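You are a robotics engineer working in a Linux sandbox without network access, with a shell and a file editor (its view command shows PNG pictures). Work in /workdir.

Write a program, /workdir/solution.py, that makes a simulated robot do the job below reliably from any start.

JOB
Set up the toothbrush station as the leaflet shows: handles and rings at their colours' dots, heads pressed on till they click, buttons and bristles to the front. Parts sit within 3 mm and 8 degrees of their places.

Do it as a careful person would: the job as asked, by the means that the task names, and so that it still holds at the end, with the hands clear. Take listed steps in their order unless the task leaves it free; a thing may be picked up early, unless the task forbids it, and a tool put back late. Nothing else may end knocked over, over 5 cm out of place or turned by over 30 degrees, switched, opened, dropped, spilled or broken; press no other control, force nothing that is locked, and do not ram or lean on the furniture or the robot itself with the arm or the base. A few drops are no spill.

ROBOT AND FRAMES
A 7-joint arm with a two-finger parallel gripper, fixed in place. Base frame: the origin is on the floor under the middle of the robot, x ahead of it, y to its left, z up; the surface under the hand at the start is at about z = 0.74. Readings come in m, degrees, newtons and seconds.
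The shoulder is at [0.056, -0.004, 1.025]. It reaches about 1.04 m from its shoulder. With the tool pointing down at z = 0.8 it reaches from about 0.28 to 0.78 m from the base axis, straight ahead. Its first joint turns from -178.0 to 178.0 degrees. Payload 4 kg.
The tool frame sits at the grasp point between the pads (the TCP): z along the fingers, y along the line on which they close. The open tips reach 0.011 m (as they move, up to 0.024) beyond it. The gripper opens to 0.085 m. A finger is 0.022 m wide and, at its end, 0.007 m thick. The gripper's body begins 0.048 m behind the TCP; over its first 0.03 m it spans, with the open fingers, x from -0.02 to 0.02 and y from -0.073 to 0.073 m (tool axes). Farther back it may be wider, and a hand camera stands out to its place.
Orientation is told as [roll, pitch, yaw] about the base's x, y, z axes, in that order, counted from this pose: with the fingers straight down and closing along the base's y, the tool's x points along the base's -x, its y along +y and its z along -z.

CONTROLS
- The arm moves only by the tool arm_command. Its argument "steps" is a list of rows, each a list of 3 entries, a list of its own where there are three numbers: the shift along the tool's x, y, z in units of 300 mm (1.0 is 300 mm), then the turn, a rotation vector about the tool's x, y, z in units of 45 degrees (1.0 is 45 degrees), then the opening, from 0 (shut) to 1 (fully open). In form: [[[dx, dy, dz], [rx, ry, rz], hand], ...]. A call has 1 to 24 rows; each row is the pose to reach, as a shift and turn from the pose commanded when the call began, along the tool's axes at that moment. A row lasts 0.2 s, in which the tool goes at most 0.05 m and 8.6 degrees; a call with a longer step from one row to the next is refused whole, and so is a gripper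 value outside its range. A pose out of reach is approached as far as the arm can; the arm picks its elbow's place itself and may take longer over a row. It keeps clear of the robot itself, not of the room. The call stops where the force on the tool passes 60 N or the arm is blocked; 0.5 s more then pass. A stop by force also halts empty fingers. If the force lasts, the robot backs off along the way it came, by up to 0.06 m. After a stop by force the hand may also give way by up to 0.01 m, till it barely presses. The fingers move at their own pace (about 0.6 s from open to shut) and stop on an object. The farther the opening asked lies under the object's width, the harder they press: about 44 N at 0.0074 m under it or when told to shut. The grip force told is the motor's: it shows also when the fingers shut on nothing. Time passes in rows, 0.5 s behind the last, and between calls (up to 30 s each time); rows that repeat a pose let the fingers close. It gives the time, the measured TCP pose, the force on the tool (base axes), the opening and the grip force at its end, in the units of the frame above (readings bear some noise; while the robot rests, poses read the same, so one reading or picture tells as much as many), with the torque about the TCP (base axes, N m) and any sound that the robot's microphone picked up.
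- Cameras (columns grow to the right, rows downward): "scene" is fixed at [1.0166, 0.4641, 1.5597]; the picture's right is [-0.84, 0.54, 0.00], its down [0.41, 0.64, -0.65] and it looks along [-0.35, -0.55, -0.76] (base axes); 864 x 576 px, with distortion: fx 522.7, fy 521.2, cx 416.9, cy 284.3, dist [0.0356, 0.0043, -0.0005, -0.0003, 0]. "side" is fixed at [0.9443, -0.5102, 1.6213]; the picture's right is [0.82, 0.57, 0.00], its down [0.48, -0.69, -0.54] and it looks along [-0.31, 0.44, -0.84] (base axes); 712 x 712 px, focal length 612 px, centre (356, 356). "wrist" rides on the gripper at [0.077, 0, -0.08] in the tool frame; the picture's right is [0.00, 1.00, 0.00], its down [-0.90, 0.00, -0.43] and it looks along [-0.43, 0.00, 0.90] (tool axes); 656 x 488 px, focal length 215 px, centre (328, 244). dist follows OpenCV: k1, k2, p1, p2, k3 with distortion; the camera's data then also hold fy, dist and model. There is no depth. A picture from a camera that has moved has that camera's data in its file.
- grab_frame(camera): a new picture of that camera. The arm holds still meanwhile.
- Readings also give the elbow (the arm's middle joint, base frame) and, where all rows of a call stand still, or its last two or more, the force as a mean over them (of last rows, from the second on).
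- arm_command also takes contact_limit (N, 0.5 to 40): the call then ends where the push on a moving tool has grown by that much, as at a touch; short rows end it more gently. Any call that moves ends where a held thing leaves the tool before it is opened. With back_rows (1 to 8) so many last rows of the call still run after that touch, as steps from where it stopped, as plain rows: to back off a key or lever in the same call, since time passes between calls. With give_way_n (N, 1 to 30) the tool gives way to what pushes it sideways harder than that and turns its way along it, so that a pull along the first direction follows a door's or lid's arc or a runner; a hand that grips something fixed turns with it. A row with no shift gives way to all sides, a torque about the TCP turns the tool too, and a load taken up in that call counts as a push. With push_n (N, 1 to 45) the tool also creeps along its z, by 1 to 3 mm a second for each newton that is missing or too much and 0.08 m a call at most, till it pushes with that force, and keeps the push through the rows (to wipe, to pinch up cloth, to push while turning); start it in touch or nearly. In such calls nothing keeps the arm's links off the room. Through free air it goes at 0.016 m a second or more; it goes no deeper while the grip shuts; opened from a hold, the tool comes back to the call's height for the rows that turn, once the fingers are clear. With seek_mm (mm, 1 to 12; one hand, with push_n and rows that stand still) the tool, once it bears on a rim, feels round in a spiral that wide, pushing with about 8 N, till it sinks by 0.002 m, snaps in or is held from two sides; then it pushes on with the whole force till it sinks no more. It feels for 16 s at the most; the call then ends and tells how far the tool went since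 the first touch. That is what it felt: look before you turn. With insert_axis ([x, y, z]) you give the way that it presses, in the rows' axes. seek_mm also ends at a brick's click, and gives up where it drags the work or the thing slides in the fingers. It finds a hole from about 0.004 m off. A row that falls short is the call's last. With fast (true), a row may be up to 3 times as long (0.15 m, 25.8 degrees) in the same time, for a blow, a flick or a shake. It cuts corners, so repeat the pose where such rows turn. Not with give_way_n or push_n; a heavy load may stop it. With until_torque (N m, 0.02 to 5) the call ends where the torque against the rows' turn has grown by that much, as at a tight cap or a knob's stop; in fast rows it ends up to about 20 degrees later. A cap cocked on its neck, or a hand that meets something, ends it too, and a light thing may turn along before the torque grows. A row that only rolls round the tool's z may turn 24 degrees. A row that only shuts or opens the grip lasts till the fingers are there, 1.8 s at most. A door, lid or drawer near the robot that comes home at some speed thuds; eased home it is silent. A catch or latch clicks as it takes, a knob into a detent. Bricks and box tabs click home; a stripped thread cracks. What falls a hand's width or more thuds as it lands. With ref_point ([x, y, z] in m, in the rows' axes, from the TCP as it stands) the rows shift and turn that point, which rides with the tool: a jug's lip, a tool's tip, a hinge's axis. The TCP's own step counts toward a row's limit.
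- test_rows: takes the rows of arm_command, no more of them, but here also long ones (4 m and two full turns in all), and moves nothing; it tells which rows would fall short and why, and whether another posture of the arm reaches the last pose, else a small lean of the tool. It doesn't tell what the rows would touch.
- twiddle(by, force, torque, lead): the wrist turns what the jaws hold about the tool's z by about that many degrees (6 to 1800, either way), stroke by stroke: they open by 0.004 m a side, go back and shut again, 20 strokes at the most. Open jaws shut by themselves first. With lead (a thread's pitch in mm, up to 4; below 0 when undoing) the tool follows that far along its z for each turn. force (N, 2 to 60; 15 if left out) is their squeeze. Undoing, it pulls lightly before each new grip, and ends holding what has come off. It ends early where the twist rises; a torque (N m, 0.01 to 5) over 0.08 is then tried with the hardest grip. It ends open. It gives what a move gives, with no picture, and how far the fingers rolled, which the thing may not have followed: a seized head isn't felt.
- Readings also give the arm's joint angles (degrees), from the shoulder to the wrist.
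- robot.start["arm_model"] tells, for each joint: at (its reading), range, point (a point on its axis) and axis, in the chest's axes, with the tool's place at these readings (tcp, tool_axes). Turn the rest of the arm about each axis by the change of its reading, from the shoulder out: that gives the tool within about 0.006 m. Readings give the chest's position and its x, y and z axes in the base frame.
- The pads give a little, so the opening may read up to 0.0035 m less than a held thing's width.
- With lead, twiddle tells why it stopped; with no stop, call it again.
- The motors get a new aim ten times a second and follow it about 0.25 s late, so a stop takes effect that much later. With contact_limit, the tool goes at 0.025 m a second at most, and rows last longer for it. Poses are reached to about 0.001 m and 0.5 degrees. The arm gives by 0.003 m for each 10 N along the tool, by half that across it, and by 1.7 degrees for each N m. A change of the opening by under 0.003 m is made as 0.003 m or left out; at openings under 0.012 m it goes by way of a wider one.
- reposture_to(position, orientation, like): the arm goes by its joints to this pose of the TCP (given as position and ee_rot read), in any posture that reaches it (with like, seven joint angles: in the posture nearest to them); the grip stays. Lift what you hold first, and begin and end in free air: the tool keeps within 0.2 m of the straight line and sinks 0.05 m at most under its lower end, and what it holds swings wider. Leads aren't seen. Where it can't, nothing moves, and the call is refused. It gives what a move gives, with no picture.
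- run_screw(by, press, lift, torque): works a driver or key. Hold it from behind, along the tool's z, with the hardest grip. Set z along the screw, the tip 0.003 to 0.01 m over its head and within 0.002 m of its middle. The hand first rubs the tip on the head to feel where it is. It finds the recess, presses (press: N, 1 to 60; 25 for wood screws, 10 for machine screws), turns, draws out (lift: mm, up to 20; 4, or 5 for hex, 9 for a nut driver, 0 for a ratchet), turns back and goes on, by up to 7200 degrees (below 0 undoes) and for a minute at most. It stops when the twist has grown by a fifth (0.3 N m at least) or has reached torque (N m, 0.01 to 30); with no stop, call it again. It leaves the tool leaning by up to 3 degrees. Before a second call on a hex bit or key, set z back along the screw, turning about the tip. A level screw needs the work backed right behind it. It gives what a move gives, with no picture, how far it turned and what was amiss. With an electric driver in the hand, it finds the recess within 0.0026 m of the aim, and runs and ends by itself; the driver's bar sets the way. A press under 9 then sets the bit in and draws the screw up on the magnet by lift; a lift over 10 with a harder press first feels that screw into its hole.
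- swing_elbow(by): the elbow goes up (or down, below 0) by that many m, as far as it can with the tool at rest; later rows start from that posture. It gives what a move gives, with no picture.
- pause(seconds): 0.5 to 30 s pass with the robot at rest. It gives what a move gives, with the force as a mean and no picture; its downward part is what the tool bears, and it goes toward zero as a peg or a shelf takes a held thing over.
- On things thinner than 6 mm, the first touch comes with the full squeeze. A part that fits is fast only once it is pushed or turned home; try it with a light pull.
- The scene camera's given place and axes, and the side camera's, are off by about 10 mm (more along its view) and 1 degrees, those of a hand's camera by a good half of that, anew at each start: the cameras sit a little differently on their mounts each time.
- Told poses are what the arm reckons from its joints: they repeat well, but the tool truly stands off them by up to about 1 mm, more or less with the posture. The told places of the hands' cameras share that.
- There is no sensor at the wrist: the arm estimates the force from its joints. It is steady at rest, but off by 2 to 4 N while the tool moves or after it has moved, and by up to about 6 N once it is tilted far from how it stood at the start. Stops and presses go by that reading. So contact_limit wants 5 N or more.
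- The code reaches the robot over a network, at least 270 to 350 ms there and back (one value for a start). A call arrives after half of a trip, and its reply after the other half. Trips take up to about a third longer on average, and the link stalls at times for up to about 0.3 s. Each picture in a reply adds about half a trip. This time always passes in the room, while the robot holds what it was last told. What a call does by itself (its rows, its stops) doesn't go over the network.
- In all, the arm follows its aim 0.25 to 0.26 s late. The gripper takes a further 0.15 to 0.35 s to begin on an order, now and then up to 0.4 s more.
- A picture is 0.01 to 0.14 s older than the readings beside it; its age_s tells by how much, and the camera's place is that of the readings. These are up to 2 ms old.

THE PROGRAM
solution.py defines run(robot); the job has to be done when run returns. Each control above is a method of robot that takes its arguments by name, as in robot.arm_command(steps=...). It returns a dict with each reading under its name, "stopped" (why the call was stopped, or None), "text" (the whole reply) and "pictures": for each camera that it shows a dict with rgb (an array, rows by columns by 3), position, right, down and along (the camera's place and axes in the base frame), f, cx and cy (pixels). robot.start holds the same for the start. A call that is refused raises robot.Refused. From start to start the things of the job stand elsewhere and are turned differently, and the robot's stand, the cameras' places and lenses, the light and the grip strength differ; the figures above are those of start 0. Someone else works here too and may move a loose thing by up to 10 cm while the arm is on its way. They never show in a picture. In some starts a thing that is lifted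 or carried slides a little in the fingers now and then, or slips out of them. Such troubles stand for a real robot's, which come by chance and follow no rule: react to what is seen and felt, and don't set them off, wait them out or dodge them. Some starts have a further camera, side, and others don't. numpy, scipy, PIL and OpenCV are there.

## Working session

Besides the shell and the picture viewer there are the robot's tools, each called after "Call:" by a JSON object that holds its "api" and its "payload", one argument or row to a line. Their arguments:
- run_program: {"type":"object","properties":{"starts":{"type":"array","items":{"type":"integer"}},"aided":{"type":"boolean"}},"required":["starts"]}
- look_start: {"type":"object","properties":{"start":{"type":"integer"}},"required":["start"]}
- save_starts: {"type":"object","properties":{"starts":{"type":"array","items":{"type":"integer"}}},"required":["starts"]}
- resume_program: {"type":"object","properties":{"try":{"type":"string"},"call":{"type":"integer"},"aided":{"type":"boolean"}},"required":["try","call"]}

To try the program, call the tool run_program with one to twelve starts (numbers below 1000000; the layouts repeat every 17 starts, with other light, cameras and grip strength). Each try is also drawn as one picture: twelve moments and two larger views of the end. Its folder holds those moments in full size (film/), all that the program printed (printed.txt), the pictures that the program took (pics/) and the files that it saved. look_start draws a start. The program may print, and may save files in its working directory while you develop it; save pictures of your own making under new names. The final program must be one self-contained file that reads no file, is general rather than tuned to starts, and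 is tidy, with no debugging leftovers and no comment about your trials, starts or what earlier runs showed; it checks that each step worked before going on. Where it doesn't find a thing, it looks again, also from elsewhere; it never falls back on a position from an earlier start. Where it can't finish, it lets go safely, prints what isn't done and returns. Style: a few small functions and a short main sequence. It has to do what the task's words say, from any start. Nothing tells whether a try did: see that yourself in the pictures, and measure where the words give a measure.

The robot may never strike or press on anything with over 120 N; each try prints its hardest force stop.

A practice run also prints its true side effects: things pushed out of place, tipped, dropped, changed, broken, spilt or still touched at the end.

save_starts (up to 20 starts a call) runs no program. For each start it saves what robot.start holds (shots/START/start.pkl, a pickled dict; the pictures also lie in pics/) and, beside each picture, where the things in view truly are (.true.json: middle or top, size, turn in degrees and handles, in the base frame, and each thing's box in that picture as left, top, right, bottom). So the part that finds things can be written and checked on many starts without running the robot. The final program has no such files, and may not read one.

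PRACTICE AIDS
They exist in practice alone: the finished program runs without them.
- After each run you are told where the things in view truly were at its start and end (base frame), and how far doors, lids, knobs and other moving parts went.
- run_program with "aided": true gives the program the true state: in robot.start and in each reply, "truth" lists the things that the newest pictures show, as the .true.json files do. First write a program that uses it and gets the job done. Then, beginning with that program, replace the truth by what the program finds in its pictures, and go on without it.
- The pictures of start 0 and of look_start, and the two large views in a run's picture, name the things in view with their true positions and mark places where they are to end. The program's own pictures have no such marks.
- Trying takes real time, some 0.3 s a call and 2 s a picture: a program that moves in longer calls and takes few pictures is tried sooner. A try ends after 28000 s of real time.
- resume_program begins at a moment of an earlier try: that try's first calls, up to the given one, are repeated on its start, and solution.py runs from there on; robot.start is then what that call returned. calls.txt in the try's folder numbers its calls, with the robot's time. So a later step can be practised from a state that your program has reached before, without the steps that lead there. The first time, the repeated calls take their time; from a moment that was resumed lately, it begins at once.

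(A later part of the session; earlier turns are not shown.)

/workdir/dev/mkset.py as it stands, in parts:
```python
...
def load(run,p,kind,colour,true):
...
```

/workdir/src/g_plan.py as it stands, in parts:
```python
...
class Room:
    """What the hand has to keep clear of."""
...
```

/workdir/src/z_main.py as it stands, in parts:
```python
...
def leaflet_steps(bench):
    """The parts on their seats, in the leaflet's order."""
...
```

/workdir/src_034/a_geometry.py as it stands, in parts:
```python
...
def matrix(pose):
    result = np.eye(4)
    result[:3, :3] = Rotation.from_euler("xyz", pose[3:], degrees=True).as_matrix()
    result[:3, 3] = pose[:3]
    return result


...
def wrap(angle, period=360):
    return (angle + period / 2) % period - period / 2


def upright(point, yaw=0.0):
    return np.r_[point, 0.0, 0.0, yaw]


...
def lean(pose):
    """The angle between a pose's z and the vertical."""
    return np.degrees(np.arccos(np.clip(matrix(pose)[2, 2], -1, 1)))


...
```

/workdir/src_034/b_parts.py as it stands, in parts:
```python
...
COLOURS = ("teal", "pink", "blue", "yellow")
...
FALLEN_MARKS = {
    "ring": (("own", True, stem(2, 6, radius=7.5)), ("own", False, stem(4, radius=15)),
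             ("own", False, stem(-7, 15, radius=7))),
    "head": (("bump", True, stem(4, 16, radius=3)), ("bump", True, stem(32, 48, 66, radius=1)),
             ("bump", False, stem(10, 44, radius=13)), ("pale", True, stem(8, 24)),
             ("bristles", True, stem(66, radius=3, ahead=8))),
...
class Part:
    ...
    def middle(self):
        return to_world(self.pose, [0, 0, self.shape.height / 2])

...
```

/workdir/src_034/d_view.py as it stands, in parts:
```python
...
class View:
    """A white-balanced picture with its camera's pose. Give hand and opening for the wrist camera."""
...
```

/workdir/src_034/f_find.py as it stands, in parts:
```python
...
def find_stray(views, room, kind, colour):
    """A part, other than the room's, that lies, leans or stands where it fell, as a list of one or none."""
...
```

```bash
cd /workdir; cut -c1-220 runs/035_start500/log.txt | head -150
```

```text
c31 p11 survey 
   head [634.6 282.6 748.2   0.    0.  357.4] 
   head [637.9 346.5 748.2   0.    0.  356.6] 
   head [631.3 218.5 748.2   0.    0.  356. ] 
   timer [553.1 153.2 748.2   0.    0.   -0.1] 
   tube [568.1 237.6 748.2   0.    0.   39.6]
c31 p11 TROUBLE missing Counter({('head', ''): 1})
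c56 p22   stray head [629.0 181.5 756.1] 87.95 0.78 0.58
c56 p22   stray head [629.0 180.9 753.5] 93.91 0.78 0.39
c56 p22   stray head [629.0 181.5 755.9] 88.03 0.78 0.58
c56 p22   stray head [629.0 180.9 753.5] 93.90 0.78 0.39
c56 p22 survey 
   head [631.2 218.7 748.2   0.    0.  357. ] 
   head [634.3 282.8 748.2   0.    0.  357. ] 
   head [637.7 346.7 748.2   0.    0.  357.6] 
   timer [552.6 153.1 748.2   0.    0.   -0.1] 
   tube [567.9 237.8 748.2   0.    0.   39.3] 
   head [593.2 188.3 754.8 -84.4  68.4 984.5]
c56 p22 RECOVER plan_standing_up head [629.0 181.5 756.1] 87.95 None inf None None 13.00
c56 p22 plan head 0.43 [631.2 218.7 820.8 0.0 0.0 -3.0] [593.9 -113.8 966.3 0.0 0.0 -0.1]
c59 p23 take head [0.7 -0.1 0.0 0.0 0.0 0.3] 0.87
c65 p23   gripped 12.80 24.70 [0.9 0.7 0.0 -0.0 -0.0 0.1]
c71 p25   held [-0.4 -0.7 -1.2] [-0.6 -0.5 0.0] 0.61 12.80 [-0.8 -0.0 -72.6 0.0 0.0 359.9]
c77 p25   push (0, 0) [0.4 0.3 8.8 -0.1 -0.3 -0.1] [-0.7 0.3 -1.2] True
c78 p25     HEARD snap
c78 p25   press 20 [596.6 -114.1 965.6 0.3 -0.2 -0.1] [0.0 0.4 0.3] snap
c81 p26   check [-0.5 -0.6 0.0 0.0 0.0 1.1] 0.84
c81 p26 RECOVER plan_standing_up head [629.0 181.5 756.1] 87.95 head 1.59 [607.9 185.5 772.9 0.0 10.0 -10.7] [736.0 -51.2 769.8 -0.0 11.0 89.9] 13.00
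c84 p27 take head [0.0 -0.0 0.0 -0.0 0.0 0.0] 0.71
c90 p27   gripped 13.60 24.50 [0.2 1.5 1.3 0.2 -0.3 0.1]
c95 p27   stood [0.0 -0.2 -3.1 -0.1 -0.2 0.3] [-1.1 -0.4 1.9] 13.60
c128 p38 survey 
   head [634.7 282.6 748.2   0.    0.  358.4] 
   head [638.1 346.4 748.2   0.    0.  355.9] 
   timer [553.1 153.4 748.2   0.    0.   -0.1] 
   tube [568.2 237.7 748.2   0.    0.   38.7]
c128 p38 TROUBLE missing Counter({('head', ''): 1})
c154 p49   stray head [734.6 -28.8 750.6] 85.28 0.69 0.58
c154 p49   stray head [734.3 -29.3 745.9] 91.99 0.70 0.47
c154 p49   stray head [734.6 -28.8 750.7] 85.28 0.69 0.58
c154 p49 survey 
   head [634.5 282.4 748.2   0.    0.   -2.7] 
   head [638.  346.3 748.2   0.    0.  357.9] 
   timer [553.2 153.1 748.2   0.    0.   -0.1] 
   tube [568.2 237.5 748.2   0.    0.   39.4] 
   head [734.3 -65.2 747.6  65.6  78.5 155.5]
c154 p49 RECOVER plan_standing_up head [734.6 -28.8 750.6] 85.28 head 4.19 [734.5 -36.3 767.3 0.0 -50.0 -90.5] [735.9 -82.8 770.7 -0.0 35.3 89.9] 13.00
c157 p50 take head [0.4 0.8 0.0 -0.0 -0.0 -0.0] 0.67
c162 p50   gripped 13.60 25.10 [-0.2 -0.1 -0.2 0.2 0.1 -0.1]
c168 p50   stood [0.2 0.2 1.3 0.2 -0.1 -0.1] [0.5 2.1 1.9] 13.60
c200 p61 survey 
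   head [634.7 282.6 748.2   0.    0.  356.1] 
   head [637.8 346.5 748.2   0.    0.  357.9] 
   timer [552.8 153.3 748.2   0.    0.   -0.1] 
   tube [568.2 237.7 748.2   0.    0.   39.3]
c200 p61 TROUBLE missing Counter({('head', ''): 1})
c227 p72 survey 
   head [634.7 282.7 748.2   0.    0.  356.8] 
   head [637.9 346.5 748.2   0.    0.   -3.1] 
   timer [553.2 153.1 748.2   0.    0.   -0.1] 
   tube [568.2 237.5 748.2   0.    0.   39. ]
c227 p72 TROUBLE missing Counter({('head', ''): 1})
c255 p83 survey 
   head [634.5 282.4 748.2   0.    0.   -3.1] 
   head [638.  346.3 748.2   0.    0.  357.2] 
   timer [553.  153.1 748.2   0.    0.   -0.1] 
   tube [568.2 237.5 748.2   0.    0.   39.2]
c255 p83 TROUBLE missing Counter({('head', ''): 1})
c255 p83 plan head 0.15 [594.0 -57.8 966.3 0.0 0.0 -0.1] [594.0 -57.8 966.3 0.0 0.0 -0.1]
c258 p84 take head [-0.3 -1.4 0.0 0.0 0.0 2.8] 0.31
c258 p84 TROUBLE head things are not where they were seen
c288 p95 survey 
   head [634.4 282.6 748.2   0.    0.  357. ] 
   head [637.8 346.5 748.2   0.    0.  358.5] 
   timer [553.  153.1 748.2   0.    0.   -0.1] 
   tube [568.1 237.5 748.2   0.    0.   38.7]
c288 p95 TROUBLE missing Counter({('head', ''): 1})
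c314 p106 survey 
   head [634.7 282.6 748.2   0.    0.  356.5] 
   head [638.  346.5 748.2   0.    0.  356.3] 
   timer [553.1 153.2 748.2   0.    0.   -0.1] 
   tube [568.3 237.6 748.2   0.    0.   38.9]
c314 p106 TROUBLE missing Counter({('head', ''): 1})
c343 p117 survey 
   head [637.9 346.4 748.2   0.    0.  357.1] 
   head [634.6 282.5 748.2   0.    0.   -3.1] 
   timer [553.  153.1 748.2   0.    0.   -0.1] 
   tube [568.2 237.6 748.2   0.    0.   39.4]
c343 p117 TROUBLE missing Counter({('head', ''): 1})
c343 p117 plan head 0.42 [634.6 282.5 820.8 0.0 0.0 -3.1] [594.0 -57.8 966.3 0.0 0.0 -0.1]
c346 p118 take head [0.1 0.0 0.0 0.0 0.0 0.5] 0.87
c355 p118   gripped 12.80 25.00 [-0.1 -0.1 0.2 -0.1 -0.3 -0.3]
c361 p120   held [-0.4 -0.1 -1.7] [-0.3 -0.7 -0.0] 0.67 12.80 [-0.3 0.0 -72.8 0.1 0.3 0.3]
c363 p120   push (0, 0) [0.9 -0.2 2.8 0.0 -0.1 -0.1] [-3.0 -0.6 0.6] True
c364 p120     HEARD snap
c364 p120   press 20 [596.5 -58.5 966.0 0.1 -0.0 -0.6] [-0.2 -0.3 1.1] snap
c367 p121   check [-1.0 0.4 0.0 0.0 0.0 1.2] 0.80
c367 p121 plan head 0.91 [637.5 346.4 821.7 0.0 -5.0 -2.9] [593.6 -1.8 967.2 0.0 -5.0 -0.1]
c370 p122 take head [-0.3 0.2 0.0 0.0 0.0 0.8] 0.87
c378 p122   gripped 12.80 25.00 [-0.0 0.4 1.0 0.3 0.3 0.0]
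c385 p124   held [-0.2 -0.6 -1.5] [-0.5 -0.4 -0.0] 0.65 12.80 [-5.6 -0.0 -74.3 -0.3 4.7 359.9]
c391 p124   push (0, 0) [0.9 -0.0 3.1 -0.3 0.1 0.1] [-0.3 -0.6 0.9] True
c392 p124     HEARD snap
c392 p124   press 20 [597.2 -2.2 966.6 0.5 -5.3 -0.0] [-2.0 0.3 -0.6] snap
c395 p125   check [-0.9 -0.5 0.0 0.0 0.0 0.8] 0.76
c395 p125 plan head inf None None
c395 p125 TROUBLE head it is not found, or there is no room to grip it
c426 p136 survey 
   timer [552.3 153.1 748.2   0.    0.   -0.1] 
   tube [567.9 237.5 748.2   0.    0.   39.5]
c426 p136 TROUBLE missing Counter({('head', ''): 1})
c452 p147 survey 
   timer [553.1 153.4 748.2   0.    0.   -0.1] 
   tube [568.2 237.6 748.2   0.    0.   38.7]
c452 p147 TROUBLE missing Counter({('head', ''): 1})
c480 p158 survey 
   timer [552.9 153.3 748.2   0.    0.   -0.1] 
   tube [568.2 237.8 748.2   0.    0.   39.1]
c480 p158 TROUBLE missing Counter({('head', ''): 1})
c480 p158 plan head 0.14 [594.1 54.2 966.3 0.0 0.0 -0.1] [594.1 54.2 966.3 0.0 0.0 -0.1]
c483 p159 take head [0.4 0.6 0.0 0.0 0.0 0.4] 0.24
c483 p159 TROUBLE head things are not where they were seen
c514 p170 survey 
   timer [553.  153.3 748.2   0.    0.   -0.1] 
   tube [568.3 237.8 748.2   0.    0.   39.1]
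c514 p170 TROUBLE missing Counter({('head', ''): 1})
c543 p181 survey 
   timer [553.  153.2 748.2   0.    0.   -0.1] 
   tube [567.8 237.6 748.2   0.    0.   39.3]
c543 p181 TROUBLE missing Counter({('head', ''): 1})
c572 p192 survey 
   timer [553.  153.3 748.2   0.    0.   -0.1] 
   tube [568.2 237.7 748.2   0.    0.   39.3]
c572 p192 TROUBLE missing Counter({('head', ''): 1})
c572 p192 plan head inf None None
c572 p192 TROUBLE head it is not found, or there is no room to grip it
c603 p203 survey 
   timer [552.9 153.2 748.2   0.    0.   -0.1] 
   tube [568.2 237.6 748.2   0.    0.   39.4]
c603 p203 TROUBLE missing Counter({('head', ''): 1})
c629 p214 survey 
   timer [552.8 153.2 748.2   0.    0.   -0.1] 
   tube [568.  237.5 748.2   0.    0.   39.2]
c629 p214 TROUBLE missing Counter({('head', ''): 1})
c658 p225 survey 
   timer [553.1 153.4 748.2   0.    0.   -0.1] 
   tube [568.2 237.7 748.2   0.    0.   39.2]
c658 p225 TROUBLE missing Counter({('head', ''): 1})
c658 p225 plan head inf None None
c658 p225 TROUBLE head it is not found, or there is no room to grip it
```

View /workdir/runs/035_start500/film.png

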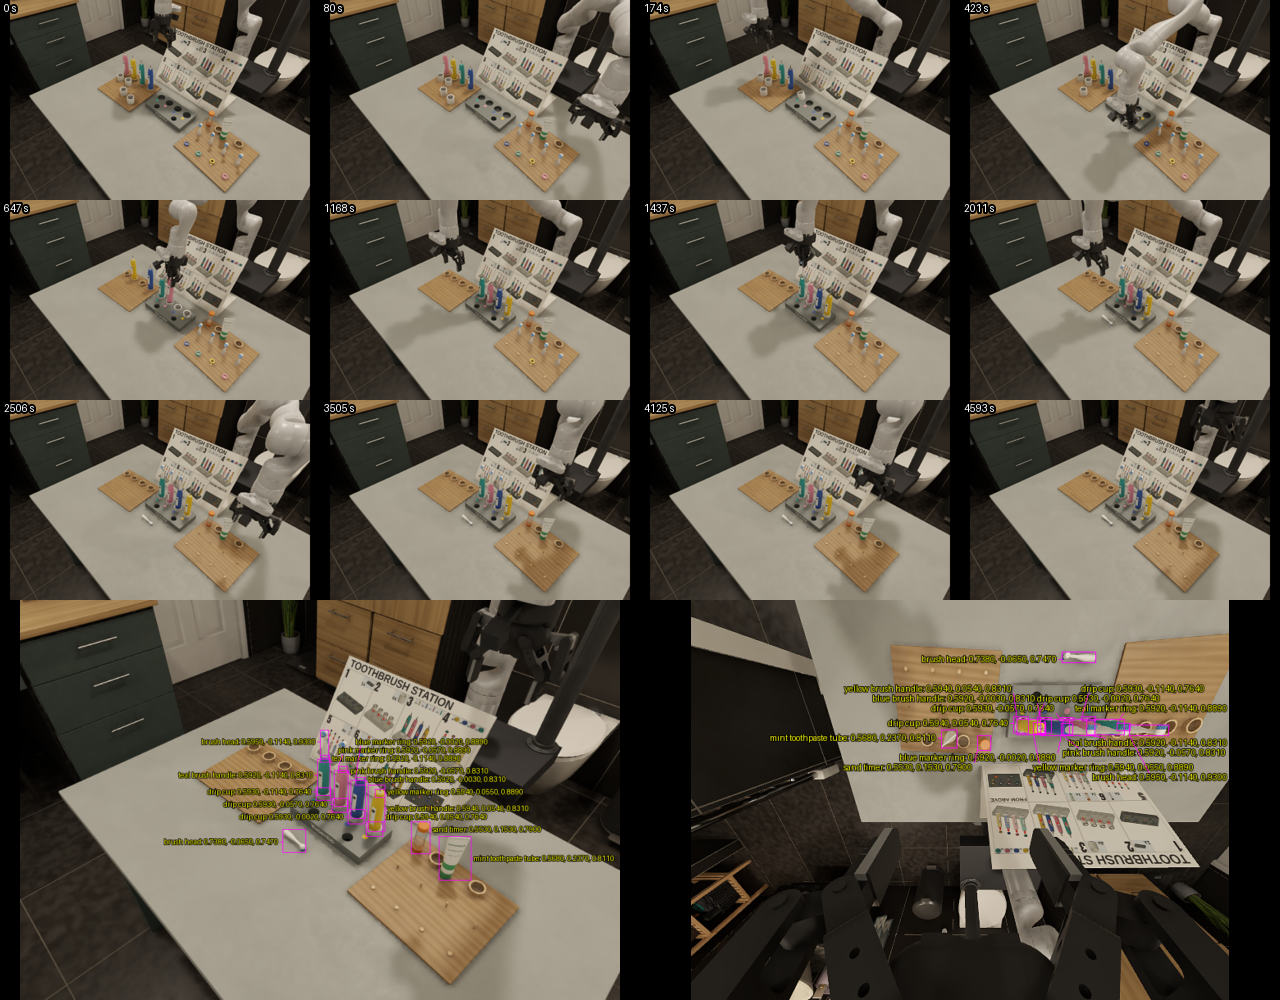

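```bash
cd /workdir && cat src/f_find.py; sed -n '/def hide/,$p' src/d_view.py
```

```text
# ---------------------------------------------------------------- finding the parts

SEARCH_AREA = (-180, 320), (-600, 600)
FAINTEST = 0.32  # with a smaller share of its edges found, a part is not there


def fit_part(views, part, free=(0, 1), reaches=(4, 2.5, 1.5, 1.5), frame=None, start=np.zeros(7), stiffness=0.0):
    """Fits a part's pose to the edges in the views. Also returns the share of its edges found.

    Values 0 to 5 shift and turn the part in the frame; value 6 spins it about its own axis.
    """
    frame = upright(part.pose[:3]) if frame is None else frame
    outer, inner = matrix(frame), np.linalg.inv(matrix(frame)) @ matrix(part.pose)

    def placed(values):
        return outer @ matrix(values[:6]) @ inner @ matrix(spin(values[6]))

    def outline(values, view):
        return part_outline(part.kind, (np.linalg.inv(placed(values)) @ np.r_[view.eye, 1])[:3])

    def project(values, view, points):
        transform = placed(values)
        return view.project(points @ transform[:3, :3].T + transform[:3, 3])

    free = [index for index in free if index < 6 or part.shape.period]
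    values, share = fit_edges(views, start, free, outline, project, reaches, stiffness)
    return replace(part, pose=pose_of(placed(values), part.pose[5])), share


def outline_map(view, part, name):
    return view.sample(name, to_world(part.pose, part_outline(part.kind, to_local(part.pose, view.eye))[:, :3]))


def frontness(view, part):
    """How well the view bears out a part's turn: by the pale panel on a handle, else by the edges."""
    if part.kind != "handle":
        return outline_map(view, part, "edges").sum()
    points = to_world(part.pose, list(product(PANEL[:1], (-2.5, 0, 2.5), range(57, 86, 4))))
    facing = max(unit(to_local(part.pose, view.eye)[:2])[0] - 0.3, 0)
    return facing * view.sample("open", points) @ (view.sample("pale", points) - view.sample(part.colour, points))


def fit_standing(views, part, free=(0, 1)):
    """Fits a standing part's place, and then its turn from wherever that may be."""
    fitted, share = fit_part(views, part, free)
    if not part.shape.period or share < FAINTEST:
        return fitted, share
    starts = [replace(part, pose=chain(fitted.pose, spin(turn))) for turn in np.arange(0, part.shape.period, 6)]
    starts.sort(key=lambda start: sum(frontness(view, start) for view in views))
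    return best_fit(fit_part(views, start, free + (6,)) for start in starts[-3:])


def refine(views, part):
    """The fit of a standing part; where that is doubtful, the best of those from round about."""
    fits = [fit_standing(views, part)]
    if 0.15 < fits[0][1] < 0.6:
        fits += [fit_standing(views, replace(part, pose=shifted(part.pose, *row[:3]))) for row in circle(0, 5, 6)]
    return best_fit(fits)


def fit_held(views, held):
    """A held part's pose in the hand's frame, where it may have slid and turned, and the share of its edges found."""
    def merit(slide):
        points = to_world(chain(grip, slide[:6], inverse(grip), held.pose, spin(slide[6])), outline)
        return np.min([view.sample("edges", points) for view in views], 0).mean() - 0.003 * np.linalg.norm(slide)

    views, grip = [view.from_hand() for view in views], upright(to_world(held.pose, [0, 0, held.shape.grips[0] + 12]))
    outline = part_outline(held.kind, to_local(held.pose, views[0].eye))[:, :3]
    rolls = (0,) if held.kind in ("ring", "tube") else (0, -2, 2, -4, 4, -6, 6)
    turns = (0, -8, 8) if held.kind == "handle" else (0,)
    slides = [np.array([x, 0, z, roll, pitch, 0, turn], float) for x, z, roll, pitch, turn
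              in product((0, -2.5, 2.5), (0, 3, -3, -6), rolls, (0, -4, 4, -8, 8), turns)]
    free = (0, 1, 2, 3, 4) + (6,) * (len(turns) > 1)
    fits = [fit_part(views, held, free, (3, 2, 1.5, 1.5, 1.5), grip, slide, 0.2)
            for slide in slides[:1] + sorted(slides, key=merit)[-8:]]
    return max(fits, key=lambda fit: fit[1] + 0.04 * (fit is fits[0]))


def in_colour(marks, colour):
    return [(colour if name == "own" else name, wanted, points) for name, wanted, points in marks]


def search_turns(kind, step):
    """The turns at which to try a part's marks; only a head's differ from side to side."""
    return range(0, 360, step) if kind == "head" else [0]


def nearest_views(views, part, least=0.75):
    shown = [view for view in views if outline_map(view, part, "open").mean() > least]
    return sorted(shown, key=lambda view: apart(view.eye, part.middle))[:4]


def candidates(sweep, kind, colour, allowed):
    """The parts of one kind that stand on the table or a tray and whose marks and edges fit, the best first."""
    levels = (-BASE_HEIGHT, TRAY_HEIGHT - BASE_HEIGHT)
    stances = [upright([0, 0, level], turn) for level in levels for turn in search_turns(kind, 45)]
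    peaks = sweep.peaks(in_colour(SHAPES[kind].marks, colour), stances, 0.02, 12)
    tops, found = list(islice((peak for peak in peaks if allowed(peak[1])), 10)), []
    for score, pose in tops:
        near = nearest_views(sweep.views, Part(kind, colour, pose))
        if near and score > 0.25 * tops[0][0]:
            starts = [raised(pose, sweep.frame[2] + level - pose[2]) for level in levels]
            part, share = best_fit(refine(near, Part(kind, colour, start)) for start in starts)
            if share > 0.6 and all(apart(part.pose, other.pose) > 12 for _, other in found):
                found.append((share * score ** 0.3, part))
    return [part for _, part in sorted(found, key=lambda entry: -entry[0])]


def on_base(pose, base):
    return box_gap(np.r_[pose[:2], base[2] - 1], base, *BASE_BOX) == 0


def find_parts(views, base, wanted):
    """The standing parts, at most as many of each (kind, colour) as wanted, and the pegs beside the rings."""
    def off_base(pose):
        return not on_base(pose, base)

    def beside_ring(pose):
        return 12 < min(apart(pose, part.pose) for part in found if part.kind == "ring") < 34

    sweep, found = Sweep(views, base, *SEARCH_AREA), []
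    for (kind, colour), count in wanted.items():
        found += candidates(sweep, kind, colour, off_base)[:count]
    if any(part.kind == "ring" for part in found):
        found += candidates(sweep, "peg", "", beside_ring)
    return found


def any_stances(kind):
    """Poses of a part at every tilt, with its lowest point on the table, a tray, a holder or the base."""
    return [resting(kind, tipped([0, 0, level], heading, tilt, turn)) for turn in search_turns(kind, 90)
            for level in (-BASE_HEIGHT, TRAY_HEIGHT - BASE_HEIGHT, -10, 0) for tilt in np.linspace(0, 179, 13)
            for heading in np.linspace(0, 360, 1 + int(23 * np.sin(np.radians(tilt))), endpoint=False)]


def fit_freely(views, part, changes):
    """The best fit of a part's whole pose, starting from each of the changes to it."""
    starts = [replace(part, pose=chain(part.pose, change)) for change in changes]
    reaches = 8, 6, 4, 3, 2, 1.5, 1.5
    return best_fit(fit_part(views, start, range(6), reaches, upright(start.middle)) for start in starts)


def likeness(views, part, marks):
    """How well a part's marks show where they should, from 0 to 1."""
    score = 1.0
    for name, wanted, points in marks:
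        points = to_world(part.pose, points)
        shown, fits = np.array([[view.sample(key, points) for view in views] for key in ("open", name)])
        score *= (shown * (fits if wanted else 1 - fits)).sum() / (shown.sum() + 0.01)
    return score


def sight(views, part, room):
    """The views that show a stray part well; none if it is a picture on the leaflet, or cannot be where it seems."""
    axis = to_world(part.pose, [[0, 0, 0], [0, 0, part.shape.height]])
    if box_gap(axis, room.leaflet, *LEAFLET_BOX).min() == 0 or skin(part)[:, 2].min() < room.base[2] - BASE_HEIGHT - 4:
        return []
    near = nearest_views(views, part, 0.6)
    return near if len(near) > 1 else []


def stray_guesses(views, room, kind, colour, marks):
    """The four likeliest poses of a stray part, roughly fitted."""
    peaks = islice(Sweep(views, room.base, *SEARCH_AREA).peaks(marks, any_stances(kind), 0.15, 6), 400)
    guesses = [(Part(kind, colour, pose), score ** 0.3) for score, pose in peaks]
    guesses = islice(((part, weight) for part, weight in guesses if sight(views, part, room)), 40)
    fits = [(*fit_freely(sight(views, part, room), part, [spin(0)]), weight) for part, weight in guesses]
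    return [part for part, _, _ in sorted(fits, key=lambda fit: -fit[1] * fit[2]) if sight(views, part, room)][:4]


def find_stray(views, room, kind, colour):
    """A part, other than the room's, that lies, leans or stands where it fell, as a list of one or none."""
    known = [skin(part) for part in room.parts] + [to_world(room.base, dot[:, :3]) for dot in DOTS]
    for view, points in product(views, known):
        view.hide(points)
    marks = in_colour(FALLEN_MARKS.get(kind, SHAPES[kind].marks), colour)
    changes = [upright([0, 0, shift]) for shift in (0, -8, 8, -18, 18)]
    changes += [spin(turn) for turn in np.arange(30, SHAPES[kind].period, 30)]
    best, best_merit = [], 0.42
    for guess in stray_guesses(views, room, kind, colour, marks):
        near = sight(views, guess, room)
        part, share = fit_freely(near, fit_freely(near, guess, changes)[0], changes)
        merit = share * likeness(near, part, marks) ** 0.3
        note("  stray", part, part.middle, lean(part.pose), share, merit)
        if share > 0.5 and merit > best_merit and sight(views, part, room):
            part = straightened(part, room.base)
            best, best_merit = [fit_standing(near, part)[0] if part.stands else part], merit
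    return best


def straightened(part, base):
    """The part as it truly stands, if it seems to stand, either way up for a ring, on a known surface."""
    if part.kind == "ring" and lean(part.pose) > 90:
        part = replace(part, pose=chain(part.pose, [0, 0, part.shape.height, 180, 0, 0]))
    if lean(part.pose) > (12 if part.kind == "ring" else 6):
        return part
    foot = part.middle - [0, 0, part.shape.height / 2]
    for level in (-BASE_HEIGHT, TRAY_HEIGHT - BASE_HEIGHT, 0):
        if abs(base[2] + level - foot[2]) < 1.8:
            foot[2] = base[2] + level
    return replace(part, pose=upright(foot, part.pose[5]))


    def hide(self, points):
        """Counts the region that the points span as covered."""
        hull = cv2.convexHull(np.clip(self.project(points), -3000, 3000).round().astype(np.int32))
        cv2.fillConvexPoly(self.map("open"), hull, 0)
        cv2.polylines(self.map("open"), [hull], True, 0, 3)

    def read(self, name, pixels):
        return pick_pixels(self.map(name), pixels) / np.float32(255)

    def sample(self, name, points):
        return self.read(name, self.project(points))


def pick_pixels(image, pixels, how=cv2.INTER_LINEAR):
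    grid = np.clip(pixels, -50, 5000).astype("f4").reshape(-1, pixels.shape[-2], 2)
    return cv2.remap(image, grid, None, how).reshape(pixels.shape[:-1] + image.shape[2:])


def balanced(rgb):
    """The picture scaled so that its light grey surfaces come out neutral and equally bright; glare stays white."""
    image = cv2.GaussianBlur(np.asarray(rgb, "f4") / 255, (0, 0), 0.6)
    pixels = image[::4, ::4].reshape(-1, 3)
    high = pixels.max(1)
    grey = pixels[(high > 0.6 * np.percentile(high, 95)) & (high - pixels.min(1) < 0.24 * high)]
    gains = 0.7 / np.median(grey, 0) if len(grey) > 50 else np.ones(3)
    return np.minimum(image * gains, gains.min()).astype("f4")


HUES = {"teal": (173, 18, 0.20), "pink": (339, 26, 0.13), "blue": (226, 16, 0.18), "yellow": (51, 12, 0.33),
        "orange": (24, 12, 0.55), "green": (132, 24, 0.15), "bristles": (212, 14, 0.17)}


def colour_map(image, name):
    hue, saturation, value = cv2.split(cv2.cvtColor(image, cv2.COLOR_RGB2HSV))
    if name in HUES:
        middle, spread, least = HUES[name]
        return (ramp(np.abs(wrap(hue - middle)), spread + 3, spread - 3)
                * ramp(saturation, least - 0.04, least + 0.04) * ramp(value, 0.12, 0.2))
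    if name == "edges":
        slopes = [cv2.Sobel(np.sqrt(image), -1, *order) for order in ((1, 0), (0, 1))]
        return ramp(np.sqrt(np.square(slopes).sum((0, 3))), 0.05, 0.4)
    pale = ramp(saturation, 0.26, 0.16) * ramp(value, 0.2, 0.3)
    light = np.log(image.min(2) + 0.03)
    if name == "bump":
        return ramp(cv2.morphologyEx(light, cv2.MORPH_TOPHAT, np.ones((15, 15))), 0.08, 0.25)
    if name == "ridge":
        return pale * ramp(cv2.morphologyEx(light, cv2.MORPH_TOPHAT, np.ones((13, 13))), 0.08, 0.25)
    return pale


def edge_offsets(view, pixels, normals, reach):
    """How far along each normal the clearest nearby edge lies, and whether there is one."""
    steps = np.arange(-reach - 2, reach + 2.01, 0.25)
    strip = pick_pixels(view.image, pixels[:, None] + normals[:, None] * steps[:, None], cv2.INTER_CUBIC)
    slope = np.linalg.norm(gaussian_filter1d(strip, 2.5, axis=1, order=1), axis=2)[:, 6:-6]
    before, middle, after, steps = slope[:, :-2], slope[:, 1:-1], slope[:, 2:], steps[7:-7]
    merit = np.sqrt(middle) * ((middle >= before) & (middle > after)) * np.exp(-0.5 * (steps / reach) ** 2)
    best = np.arange(len(pixels)), merit.argmax(1)
    shift = 0.125 * (after - before)[best] / np.maximum((2 * middle - before - after)[best], 1e-9)
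    clear = (merit[best] > 0) & (middle[best] > 0.004)
    return np.where(clear, steps[best[1]] + shift, 0), clear


def fit_edges(views, values, free, outline, project, reaches, stiffness=0.0):
    """Adjusts the free values until the outline lies on the pictures' edges.

    outline(values, view) gives points and tangents; project(values, view, points) gives their pixels.
    Stiffness pulls the values toward zero. Returns the values and the share of the visible outline that found its edge.
    """
    values, share = np.array(values, float), 0.0
    for reach in reaches:
        slopes, gaps, shown = [], [], 0
        for view in views:
            rows = outline(values, view)
            pixels = project(values, view, rows[:, :3])
            tangents = unit(project(values, view, rows[:, :3] + 0.05 * rows[:, 3:]) - pixels)
            normals = tangents[:, ::-1] * [1, -1]
            offsets, clear = edge_offsets(view, pixels, normals, reach)
            visible = view.read("open", pixels) > 0.9
            moved = [project(values + 0.01 * np.eye(len(values))[k], view, rows[:, :3]) for k in free]
            slopes.append((((np.array(moved) - pixels) * normals).sum(-1).T / 0.01)[clear & visible])
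            gaps.append(offsets[clear & visible])
            shown += visible.sum()
        slopes, gaps, step = np.vstack(slopes), np.concatenate(gaps), np.zeros(len(free))
        if len(gaps) < 12:
            return values, 0.0
        for scale in np.geomspace(reach, max(reach / 5, 0.3), 8):
            weighted = slopes.T / (1 + ((gaps - slopes @ step) / scale) ** 2) ** 2
            step = np.linalg.solve(weighted @ slopes + (0.05 + stiffness) * np.eye(len(free)),
                                   weighted @ gaps - stiffness * values[list(free)])
        values[list(free)] += step
        share = (np.abs(gaps - slopes @ step) < 0.8).sum() / max(shown, 1)
    return values, share


def best_fit(fits):
    """Of pairs of something fitted and the share of its edges found, the best."""
    return max(fits, key=lambda fit: fit[1], default=(None, 0.0))


class Sweep:
    """Lays the views over a level grid, to find where a thing's marks all fit."""

    def __init__(self, views, frame, ahead, across, spacing=2.0):
        x, y = np.meshgrid(np.arange(*ahead, spacing), np.arange(*across, spacing), indexing="ij")
        self.views, self.frame, self.spacing, self.layers = views, frame, spacing, {}
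        self.grid = to_world(frame, np.dstack([x, y, 0 * x])).astype("f4")
        self.trust = [1 / (1 + (np.linalg.norm(self.grid - view.eye, axis=2)
                                / (view.eye[2] - frame[2])) ** 8).astype("f4") for view in views]

    def layer(self, name, height):
        if (name, height) not in self.layers:
            fits, seen = 0.0, 1e-4
            for view, trust in zip(self.views, self.trust):
                pixels = view.project(self.grid + np.float32([0, 0, height]))
                weight = trust * view.read("open", pixels)
                fits, seen = fits + weight * view.read(name, pixels), seen + weight
            self.layers[name, height] = np.rint(255 * fits / seen).astype("u1")
        return self.layers[name, height]

    def score(self, marks, stance):
        """How well each grid point fits a thing that has this pose relative to it."""
        score = 1.0
        for name, wanted, points in marks:
            share = np.mean([np.roll(self.layer(name, 4 * round(z / 4)),
                                     (-round(x / self.spacing), -round(y / self.spacing)), (0, 1))
                             for x, y, z in to_world(stance, points)], 0, "f4") / 255
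            score = score * (share if wanted else 1 - share)
        return score

    def peaks(self, marks, stances, least, gap):
        """Yields the best-fitting poses, the best first and at least gap apart, as (score, pose)."""
        tops, found = [], []
        for stance in stances:
            score = self.score(marks, stance)
            top = (score >= cv2.dilate(score, np.ones((5, 5)))) & (score > least)
            pose = chain(spin(self.frame[5]), stance)
            tops += [(value, pose + np.r_[point, 0, 0, 0]) for value, point in zip(score[top], self.grid[top])]
        for value, pose in sorted(tops, key=lambda top: -top[0]):
            if all(apart(pose, other) > gap for other in found):
                found.append(pose)
                yield value, pose
```

```bash
cd /workdir && cat dev/pic.py; ls runs/035_start500/pics | head -5; ls runs/035_start500/pics | wc -l; python3 - <<'E'
import cv2,glob,numpy as np
f=sorted(glob.glob('/workdir/runs/035_start500/pics/*_wrist.png'),key=lambda f:int(f.split('/')[-1].split('_')[0]))
print(len(f),f[0],f[49])
ims=[cv2.imread(f[i]) for i in (49,50,55,56,61,66)]
for i,im in zip((49,50,55,56,61,66),ims): cv2.putText(im,str(i),(5,20),0,0.7,(0,255,255),2)
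cv2.imwrite('/workdir/v/a.png',np.vstack([np.hstack(ims[:2]),np.hstack(ims[2:4]),np.hstack(ims[4:])]))
E
```

```text
import sys,glob,cv2,numpy as np
# pic.py cols crop scale run:idx ...   (idx = p number in log.txt)
cols,crop,sc=int(sys.argv[1]),sys.argv[2],float(sys.argv[3]); ims=[]
for a in sys.argv[4:]:
    r,ids=a.split(':'); fs=[f for f in sorted(glob.glob(f'/workdir/runs/{r}/pics/*.png'),key=lambda f:int(f.split('/')[-1].split('_')[0])) if '/000_' not in f]
    for i in ids.split(','):
        im=cv2.imread(fs[int(i)-1] if int(i)>0 else fs[int(i)])
        if crop!='-':
            c=list(map(int,crop.split(','))); im=im[c[1]:c[3],c[0]:c[2]]
        else: im=cv2.resize(im,(656,488))
        im=cv2.resize(im,None,fx=sc,fy=sc,interpolation=cv2.INTER_CUBIC if sc>1 else cv2.INTER_AREA)
        cv2.putText(im,r[-7:]+' p'+i,(3,14),0,0.45,(0,0,255),1); ims.append(im)
while len(ims)%cols: ims.append(ims[0]*0)
cv2.imwrite('/workdir/v/a.png',np.vstack([np.hstack(ims[i:i+cols]) for i in range(0,len(ims),cols)]))
1001_wrist.json
1001_wrist.png
1003_wrist.json
1003_wrist.png
1006_wrist.json
978
489 /workdir/runs/035_start500/pics/873_wrist.png /workdir/runs/035_start500/pics/1024_wrist.png
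```

View /workdir/v/a.png

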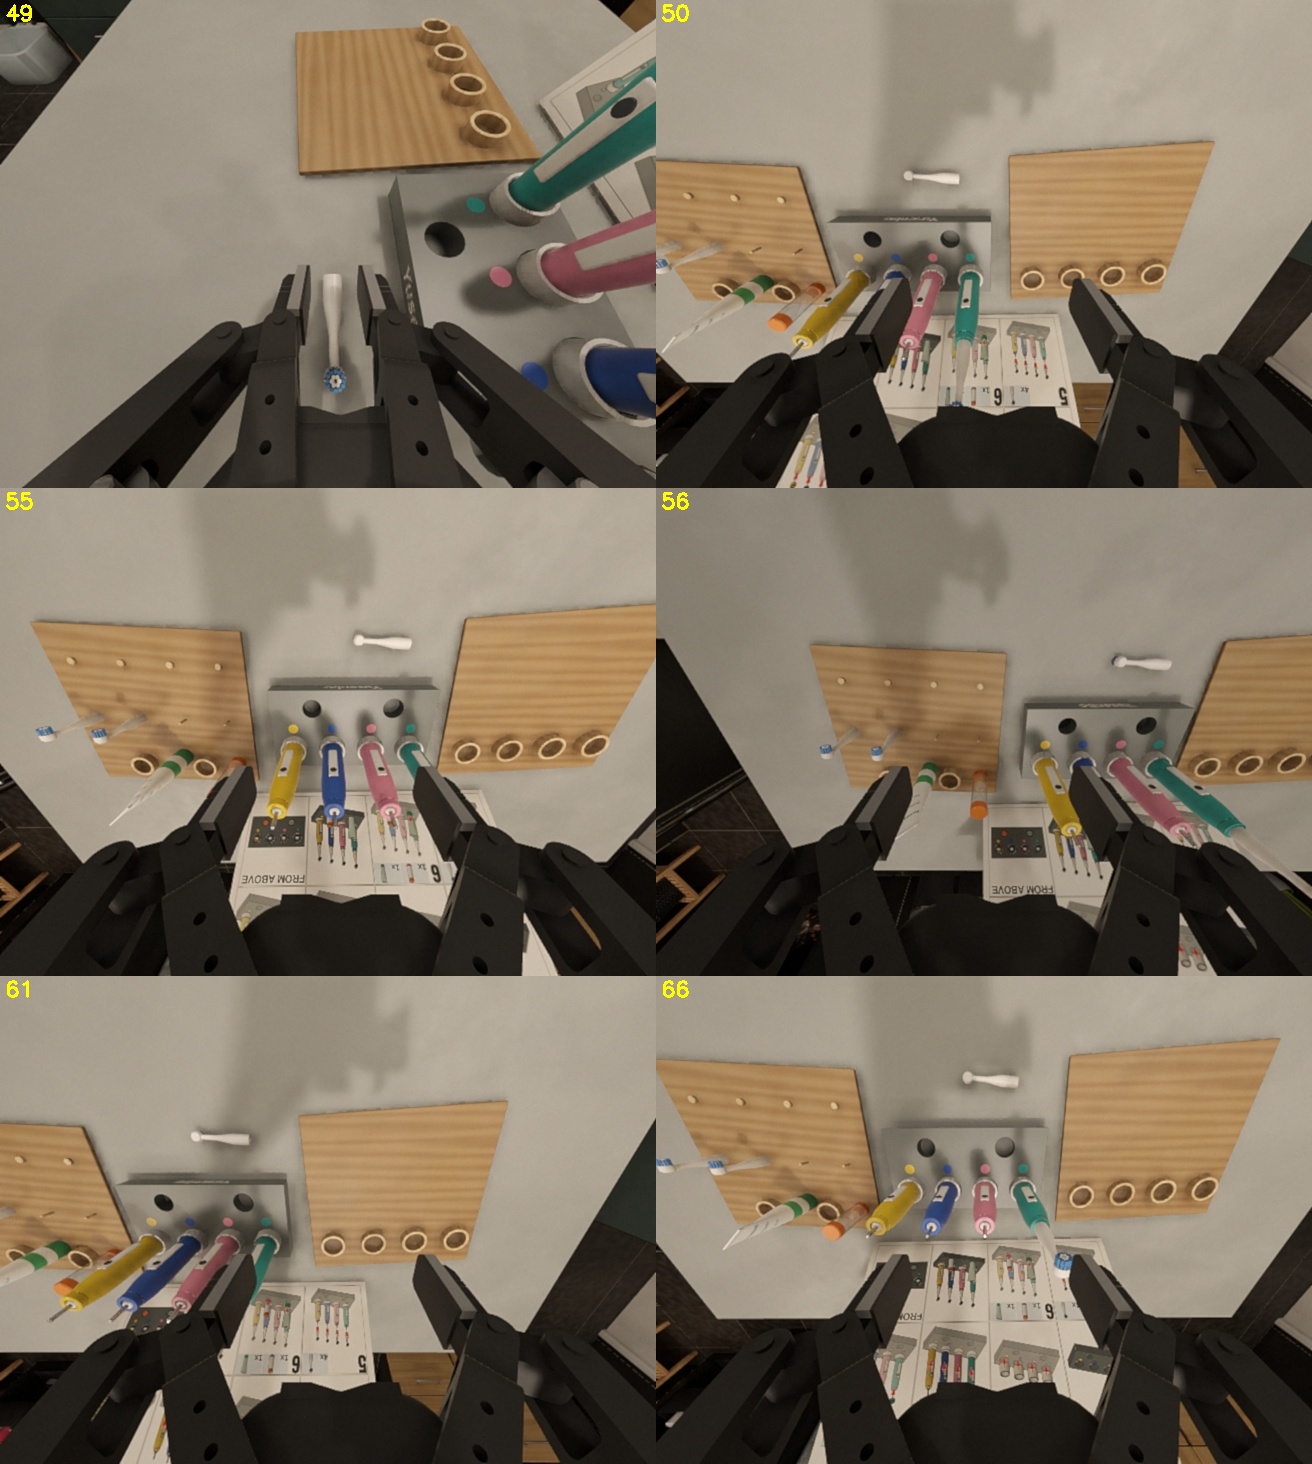

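```bash
cd /workdir/dev && cat t_case.py | head -40; cat > t_down.py <<'E'
from lib import *
import time
def note(*a): print(*[np.round(x,2) if isinstance(x,(np.ndarray,float)) else x for x in a])
import lib; lib.note=note
run='/workdir/runs/035_start500'
base=np.array([594.0, -29.8, 768.2, 0.0, 0.0, -0.1]); mount=np.array([-3.6, 3.3, 0.2, 0.0, 0.9, -0.2]); leaflet=np.array([486.9, -62.1, 745.6, 0.0, -29.6, 0.8])
log=pickle.load(open(run+'/log.pkl','rb'))
fs=sorted(glob.glob(run+'/pics/*_wrist.png'),key=lambda f:int(f.split('/')[-1].split('_')[0]))
def views_of(idx):
    out=[];last=None;n=0
    for name,kw,rep in log:
        if 'position' in rep: last=rep
        if name=='grab_frame':
            if n in idx:
                r,p,y=last['ee_rot']; hand=np.r_[np.multiply(last['position'],1000),-r,-p,wrap(y-180)]
                pic=dict(rep['pictures']['wrist']); pic['rgb']=cv2.imread(fs[n])[:,:,::-1].copy()
                out.append(View(pic,hand,last['grip_width']*1000,mount))
            n+=1
    return out
class B: pass
b=B(); b.base=base; b.colours=list(COLOURS)
steps=leaflet_steps(b)
loose=[Part('head','',upright([634.5,282.4,748.2],-3)),Part('head','',upright([638,346.3,748.2],-3)),Part('timer','',upright([553,153,748.2])),Part('tube','',upright([568.2,237.5,748.2],39))]
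room=Room(base,leaflet,steps[:13]+loose)
if __name__=='__main__':
    full=FALLEN_MARKS['head']
    for first in (38,61,72):
        for marks in (full,full[:-1]):
            FALLEN_MARKS['head']=marks; t=time.time()
            f=find_stray(views_of(range(first,first+11)),room,'head','')
            print(first,len(marks),[(p.middle.round(1),round(lean(p.pose),1),matrix(p.pose)[:3,0].round(2),matrix(p.pose)[:3,2].round(2)) for p in f],round(time.time()-t))
E
python3 t_down.py
```

```text
from lib import *
import time
def case(i):
    base,leaflet,parts,r=pickle.load(open(f'case{i}.pkl','rb'))
    return Part(*r[0]),Room(base,leaflet,[Part(*p) for p in parts])
if __name__=='__main__':
  for i in sys.argv[1:]:
    part,room=case(i); t=time.time(); p=plan_standing_up(part,room)
    if p.part is None: p=plan_rolling(part,room); print('  ROLL',end=' ')
    print(i,part,to_local(room.base,part.middle).round(),round(lean(part.pose)),round(p.cost,1),p.play,p.take is not None and (p.take.round(),p.put.round(),'goal tilt',round(lean(chain(p.put,inverse(p.take),part.pose)))),round(time.time()-t),'s')
  stray head [734.61 -28.82 750.64] 85.28 0.69 0.58
  stray head [734.29 -29.33 745.9 ] 91.99 0.7 0.47
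  stray head [734.63 -28.83 750.65] 85.28 0.69 0.58
38 5 [(array([734.6, -28.8, 750.6]), np.float64(85.3), array([-0.18,  0.08, -0.98]), array([0.01, 1.  , 0.08]))] 25
  stray head [734.61 -28.83 750.67] 85.22 0.68 0.62
  stray head [ 493.03 -236.59  758.08] 75.32 0.6 0.44
  stray head [493.14 -99.33 763.39] 109.78 0.59 0.48
  stray head [478.13 -99.86 745.92] 61.32 0.64 0.55
38 4 [(array([734.6, -28.8, 750.7]), np.float64(85.2), array([-0.17,  0.08, -0.98]), array([0.01, 1.  , 0.08]))] 30
61 5 [] 19
  stray head [738.53 -65.64 748.86] 84.63 0.77 0.7
  stray head [738.53 -65.65 748.89] 84.6 0.77 0.69
  stray head [738.54 -65.64 748.83] 84.64 0.77 0.7
  stray head [478.33 -85.98 747.66] 80.9 0.68 0.45
61 4 [(array([738.5, -65.6, 748.8]), np.float64(84.6), array([-0.04,  0.1 , -0.99]), array([0.08, 0.99, 0.09]))] 31
72 5 [] 18
  stray head [738.55 -65.76 749.5 ] 85.66 0.77 0.7
  stray head [738.55 -65.76 749.5 ] 85.65 0.77 0.7
  stray head [ 484.41 -235.28  753.6 ] 86.18 0.6 0.46
  stray head [492.52 -96.83 762.17] 112.14 0.57 0.47
72 4 [(array([738.6, -65.8, 749.5]), np.float64(85.6), array([-0.04,  0.08, -1.  ]), array([0.08, 0.99, 0.08]))] 31
```

```bash
cd /workdir/dev && cat t_fallen.py; echo ------; cat mkset.py; echo -----; cat runset.sh; echo ----; cat t_false.py | head -30; cat ed.py; cat after.txt | cut -c1-200 | head -40
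```

```text
from lib import *
import time
def note(*a):
    if VERB: print('     ',*[np.round(x,2) if not isinstance(x,(str,Part)) else x for x in a])
import lib; lib.note=note; VERB=os.environ.get('V')
ALL=Counter({('cup',''):4,('head',''):4,('timer',''):1,('tube',''):1,**{(k,c):1 for k in('handle','ring') for c in COLOURS}})
def load(run):
    mount,base=mount_of(run); n=len(glob.glob(run+'/pics/*_wrist.png'))-1
    idx=range(n-22,n-11) if '015' in run else range(41,52)
    views=[v for v in wrist_views(run,mount,only=idx) if v]
    T=pickle.load(open(run+'/end.pkl','rb')) if '015' in run else [dict(name='pink brush handle',centre=[.628,-.17,.762],tilt=90,yaw=76,foot_top_z=[0,0])]
    known=[];fallen=[]
    for t in T:
        k=[v for n,v in KIND.items() if n in t['name']][0]; c=t['name'].split()[0]; c=c if c in COLOURS else ''
        p=Part(k,c,upright([t['centre'][0]*1000,t['centre'][1]*1000,t['foot_top_z'][0]*1000],t['yaw']-90))
        if t['tilt']%180<4 and abs(p.pose[2]-768)>2: known.append(p)
        else: fallen.append((k,c,np.multiply(t['centre'],1000),t['tilt']))
    cal=[v for v in wrist_views(run,mount,only=range(1,9)) if v]; global leaflet; leaflet=find_leaflet(cal,base)[0]
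    return views,base,known,fallen
if __name__=='__main__':
  for run in sys.argv[1:]:
    views,base,known,fallen=load(run)
    known+=[p for p in find_parts(views,base,Counter({('head',''):4})) if all(apart(p.pose,q.pose)>8 for q in known)]
    todo=[(k,c) for k,c,_,_ in fallen if k!='head']+[('head','')]*(4-sum(p.kind=='head' for p in known))*('015' in run)
    if os.environ.get('K'): todo=[t for t in todo if t[0] in os.environ['K']]
    ims=[]; strays=[]
    for k,c in todo:
        t=time.time(); p=(find_stray(views,Room(base,leaflet,known),k,c)+[None])[0]
        if p is None: print(run[-7:],k,c,'NONE'); continue
        d=min([(round(np.linalg.norm(p.middle-m)),round(lean(p.pose)-tl)) for kk,cc,m,tl in fallen if (kk,cc)==(k,c)],default=None)
        print(run[-7:],k,c,p.middle.round(),round(lean(p.pose)),'err',d,round(time.time()-t),'s',flush=True)
        ims.append(draw(min(views,key=lambda v:apart(v.eye,p.middle)),k,p.pose,70,2)); known.append(p); strays.append(p)
    if ims: sheet(ims,5,'/workdir/v/f'+run[-1]+'.png')
    pickle.dump((base,leaflet,[(p.kind,p.colour,p.pose,p in strays) for p in known]),open('fallen'+run[-1]+'.pkl','wb'))
------
# test set for the stray search: (run, last pic, kind, colour, true middle or None)
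from lib import *
import re
def parse(run,p):
    txt=open(run+'/log.txt').read().split('\n'); i=[k for k,l in enumerate(txt) if re.match(rf'c\d+ p{p} survey',l)][-1]
    loose=[]
    for l in txt[i+1:]:
        m=re.match(r'   (\w+) ?(\w*) \[(.*)\]',l)
        if not m: break
        k,c=(m[2],m[1]) if m[2] else (m[1],'')
        loose.append(Part(k,c,np.array(m[3].split(),float)))
    return loose,sum(' check ' in l for l in txt[:i])
def load(run,p,kind,colour,true):
    run='/workdir/runs/'+run; mount,base=mount_of(run)
    cal=[v for v in wrist_views(run,mount,only=range(1,9)) if v]; leaflet=find_leaflet(cal,base)[0]
    views=[v for v in wrist_views(run,mount,only=range(p-11,p)) if v]
    loose,n=parse(run,p)
    class B: pass
    b=B(); b.base=base; b.colours=COLOURS
    loose=[q for q in loose if q.name!=(kind,colour) or (kind in('cup','head') and q.stands and not on_base(q.pose,base))]
    return views,Room(base,leaflet,loose+leaflet_steps(b)[:n])
CASES=[('017_start0',p,'ring','yellow',None) for p in (112,134,156,178,200)]+[('017_start0',276,'timer','',(627.6,93,778)),('017_start0',299,'timer','',(744,-25,752)),
 ('017_start3',75,'handle','blue',(555,-166,831)),('017_start3',98,'handle','pink',(703,-157,762)),('017_start3',141,'handle','yellow',(544,63,752)),
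 ('017_start5',47,'cup','',(546,-110,777)),('017_start5',69,'cup','',(546,-110,777)),('017_start8',79,'handle','blue',(495,43,753)),('017_start8',90,'handle','blue',(495,43,753)),
 ('017_start12',79,'handle','blue',(306,-399,754)),('017_start12',90,'handle','blue',(306,-399,754)),
 ('017_start9',91,'ring','pink',(671,508,758)),('017_start9',114,'ring','pink',(697,55,750)),('017_start9',125,'ring','pink',(697,55,750)),('017_start9',148,'ring','pink',(697,55,750)),
 ('017_start9',238,'tube','',(573,424,763)),('017_start9',261,'tube','',(684,130,750)),('017_start9',284,'tube','',(684,130,750)),
 ('027_start357',111,'head','',(676,298,755)),('027_start357',123,'head','',(748,41,747)),('027_start357',134,'head','',(748,41,747)),('027_start357',145,'head','',(748,41,747))]
if __name__=='__main__':
    import lib
    for i in map(int,sys.argv[1:]):
        run,p,kind,colour,true=CASES[i]; out=[]
        lib.note=lambda *a: out.append(f'{a[2].round()} {a[3]:.0f} s{a[4]:.2f} m{a[5]:.2f}')
        views,room=load(*CASES[i]); r=find_stray(views,room,kind,colour)
        print(i,run[4:],p,kind,'->',(r[0].middle.round(),'err',true and round(np.linalg.norm(r[0].middle-true))) if r else None,'|',' | '.join(out),flush=True)
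        pickle.dump((room.base,room.leaflet,[(q.kind,q.colour,q.pose) for q in room.parts],[(q.kind,q.colour,q.pose) for q in r]),open(f'case{i}.pkl','wb'))
-----
(python3 mkset.py $(seq 0 2 26) > o1.txt 2>&1 &  python3 mkset.py $(seq 1 2 26) > o2.txt 2>&1; wait); sort -n o1.txt o2.txt | sed 's/array//; s/\.\([], ]\)/\1/g; s/  */ /g'
----
from t_fallen import *
for run,idx,n in [a.split(':') for a in sys.argv[1:]]:
    run='/workdir/runs/'+run; mount,base=mount_of(run)
    class B: pass
    b=B(); b.base=base; b.colours=['teal','pink','blue','yellow']; steps=leaflet_steps(b); n=int(n)
    views=[v for v in wrist_views(run,mount,only=range(int(idx),int(idx)+11)) if v]
    known=steps[:n]+find_parts(views,base,Counter(p.name for p in steps[n:]))
    for k,c in [('cup',''),('head',''),('timer',''),('tube',''),('ring','teal'),('ring','pink'),('ring','blue'),('ring','yellow'),('handle','yellow'),('handle','blue')]:
        r=find_stray(views,base,k,c,known)
        if r: print(run[-8:],'FALSE',r[0],to_local(base,r[0].middle).round(),round(lean(r[0].pose)),flush=True)
    print(run[-8:],len(known),'done')
def sub(f,a,b):
    f='/workdir/src/'+f+'.py' if '/' not in f else f
    s=open(f).read(); assert s.count(a)==1,(f,a,s.count(a)); open(f,'w').write(s.replace(a,b))
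0 start0 112 ring -> None 
1 start0 134 ring -> None 
2 start0 156 ring -> None 
3 start0 178 ring -> None 
4 start0 200 ring -> None 
5 start0 276 timer -> (([628, 93, 778]), 'err', 0) 
6 start0 299 timer -> (([744, -24, 752]), 'err', 1) 
7 start3 75 handle -> (([ 556, -166, 831]), 'err', 1) 
8 start3 98 handle -> (([ 703, -157, 761]), 'err', 1) 
9 start3 141 handle -> (([544, 62, 753]), 'err', 2) 
10 start5 47 cup -> (([ 546, -109, 776]), 'err', 1) 
11 start5 69 cup -> (([ 546, -109, 776]), 'err', 1) 
12 start8 79 handle -> (([496, 43, 755]), 'err', 2) 
13 start8 90 handle -> (([496, 42, 754]), 'err', 2) 
14 start12 79 handle -> (([ 306, -399, 755]), 'err', 1) 
15 start12 90 handle -> (([ 306, -400, 756]), 'err', 2) 
16 start9 91 ring -> (([669, 508, 758]), 'err', 2) 
17 start9 114 ring -> (([697, 59, 748]), 'err', 4) 
18 start9 125 ring -> (([696, 56, 748]), 'err', 2) 
19 start9 148 ring -> (([697, 55, 749]), 'err', 1) 
20 start9 238 tube -> (([573, 424, 763]), 'err', 1) 
21 start9 261 tube -> (([686, 130, 752]), 'err', 3) 
22 start9 284 tube -> (([685, 129, 751]), 'err', 2) 
23 start357 111 head -> (([676, 298, 755]), 'err', 0) 
24 start357 123 head -> (([748, 41, 746]), 'err', 1) 
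25 start357 134 head -> (([748, 42, 747]), 'err', 1) 
26 start357 145 head -> (([748, 41, 747]), 'err', 1) 
```

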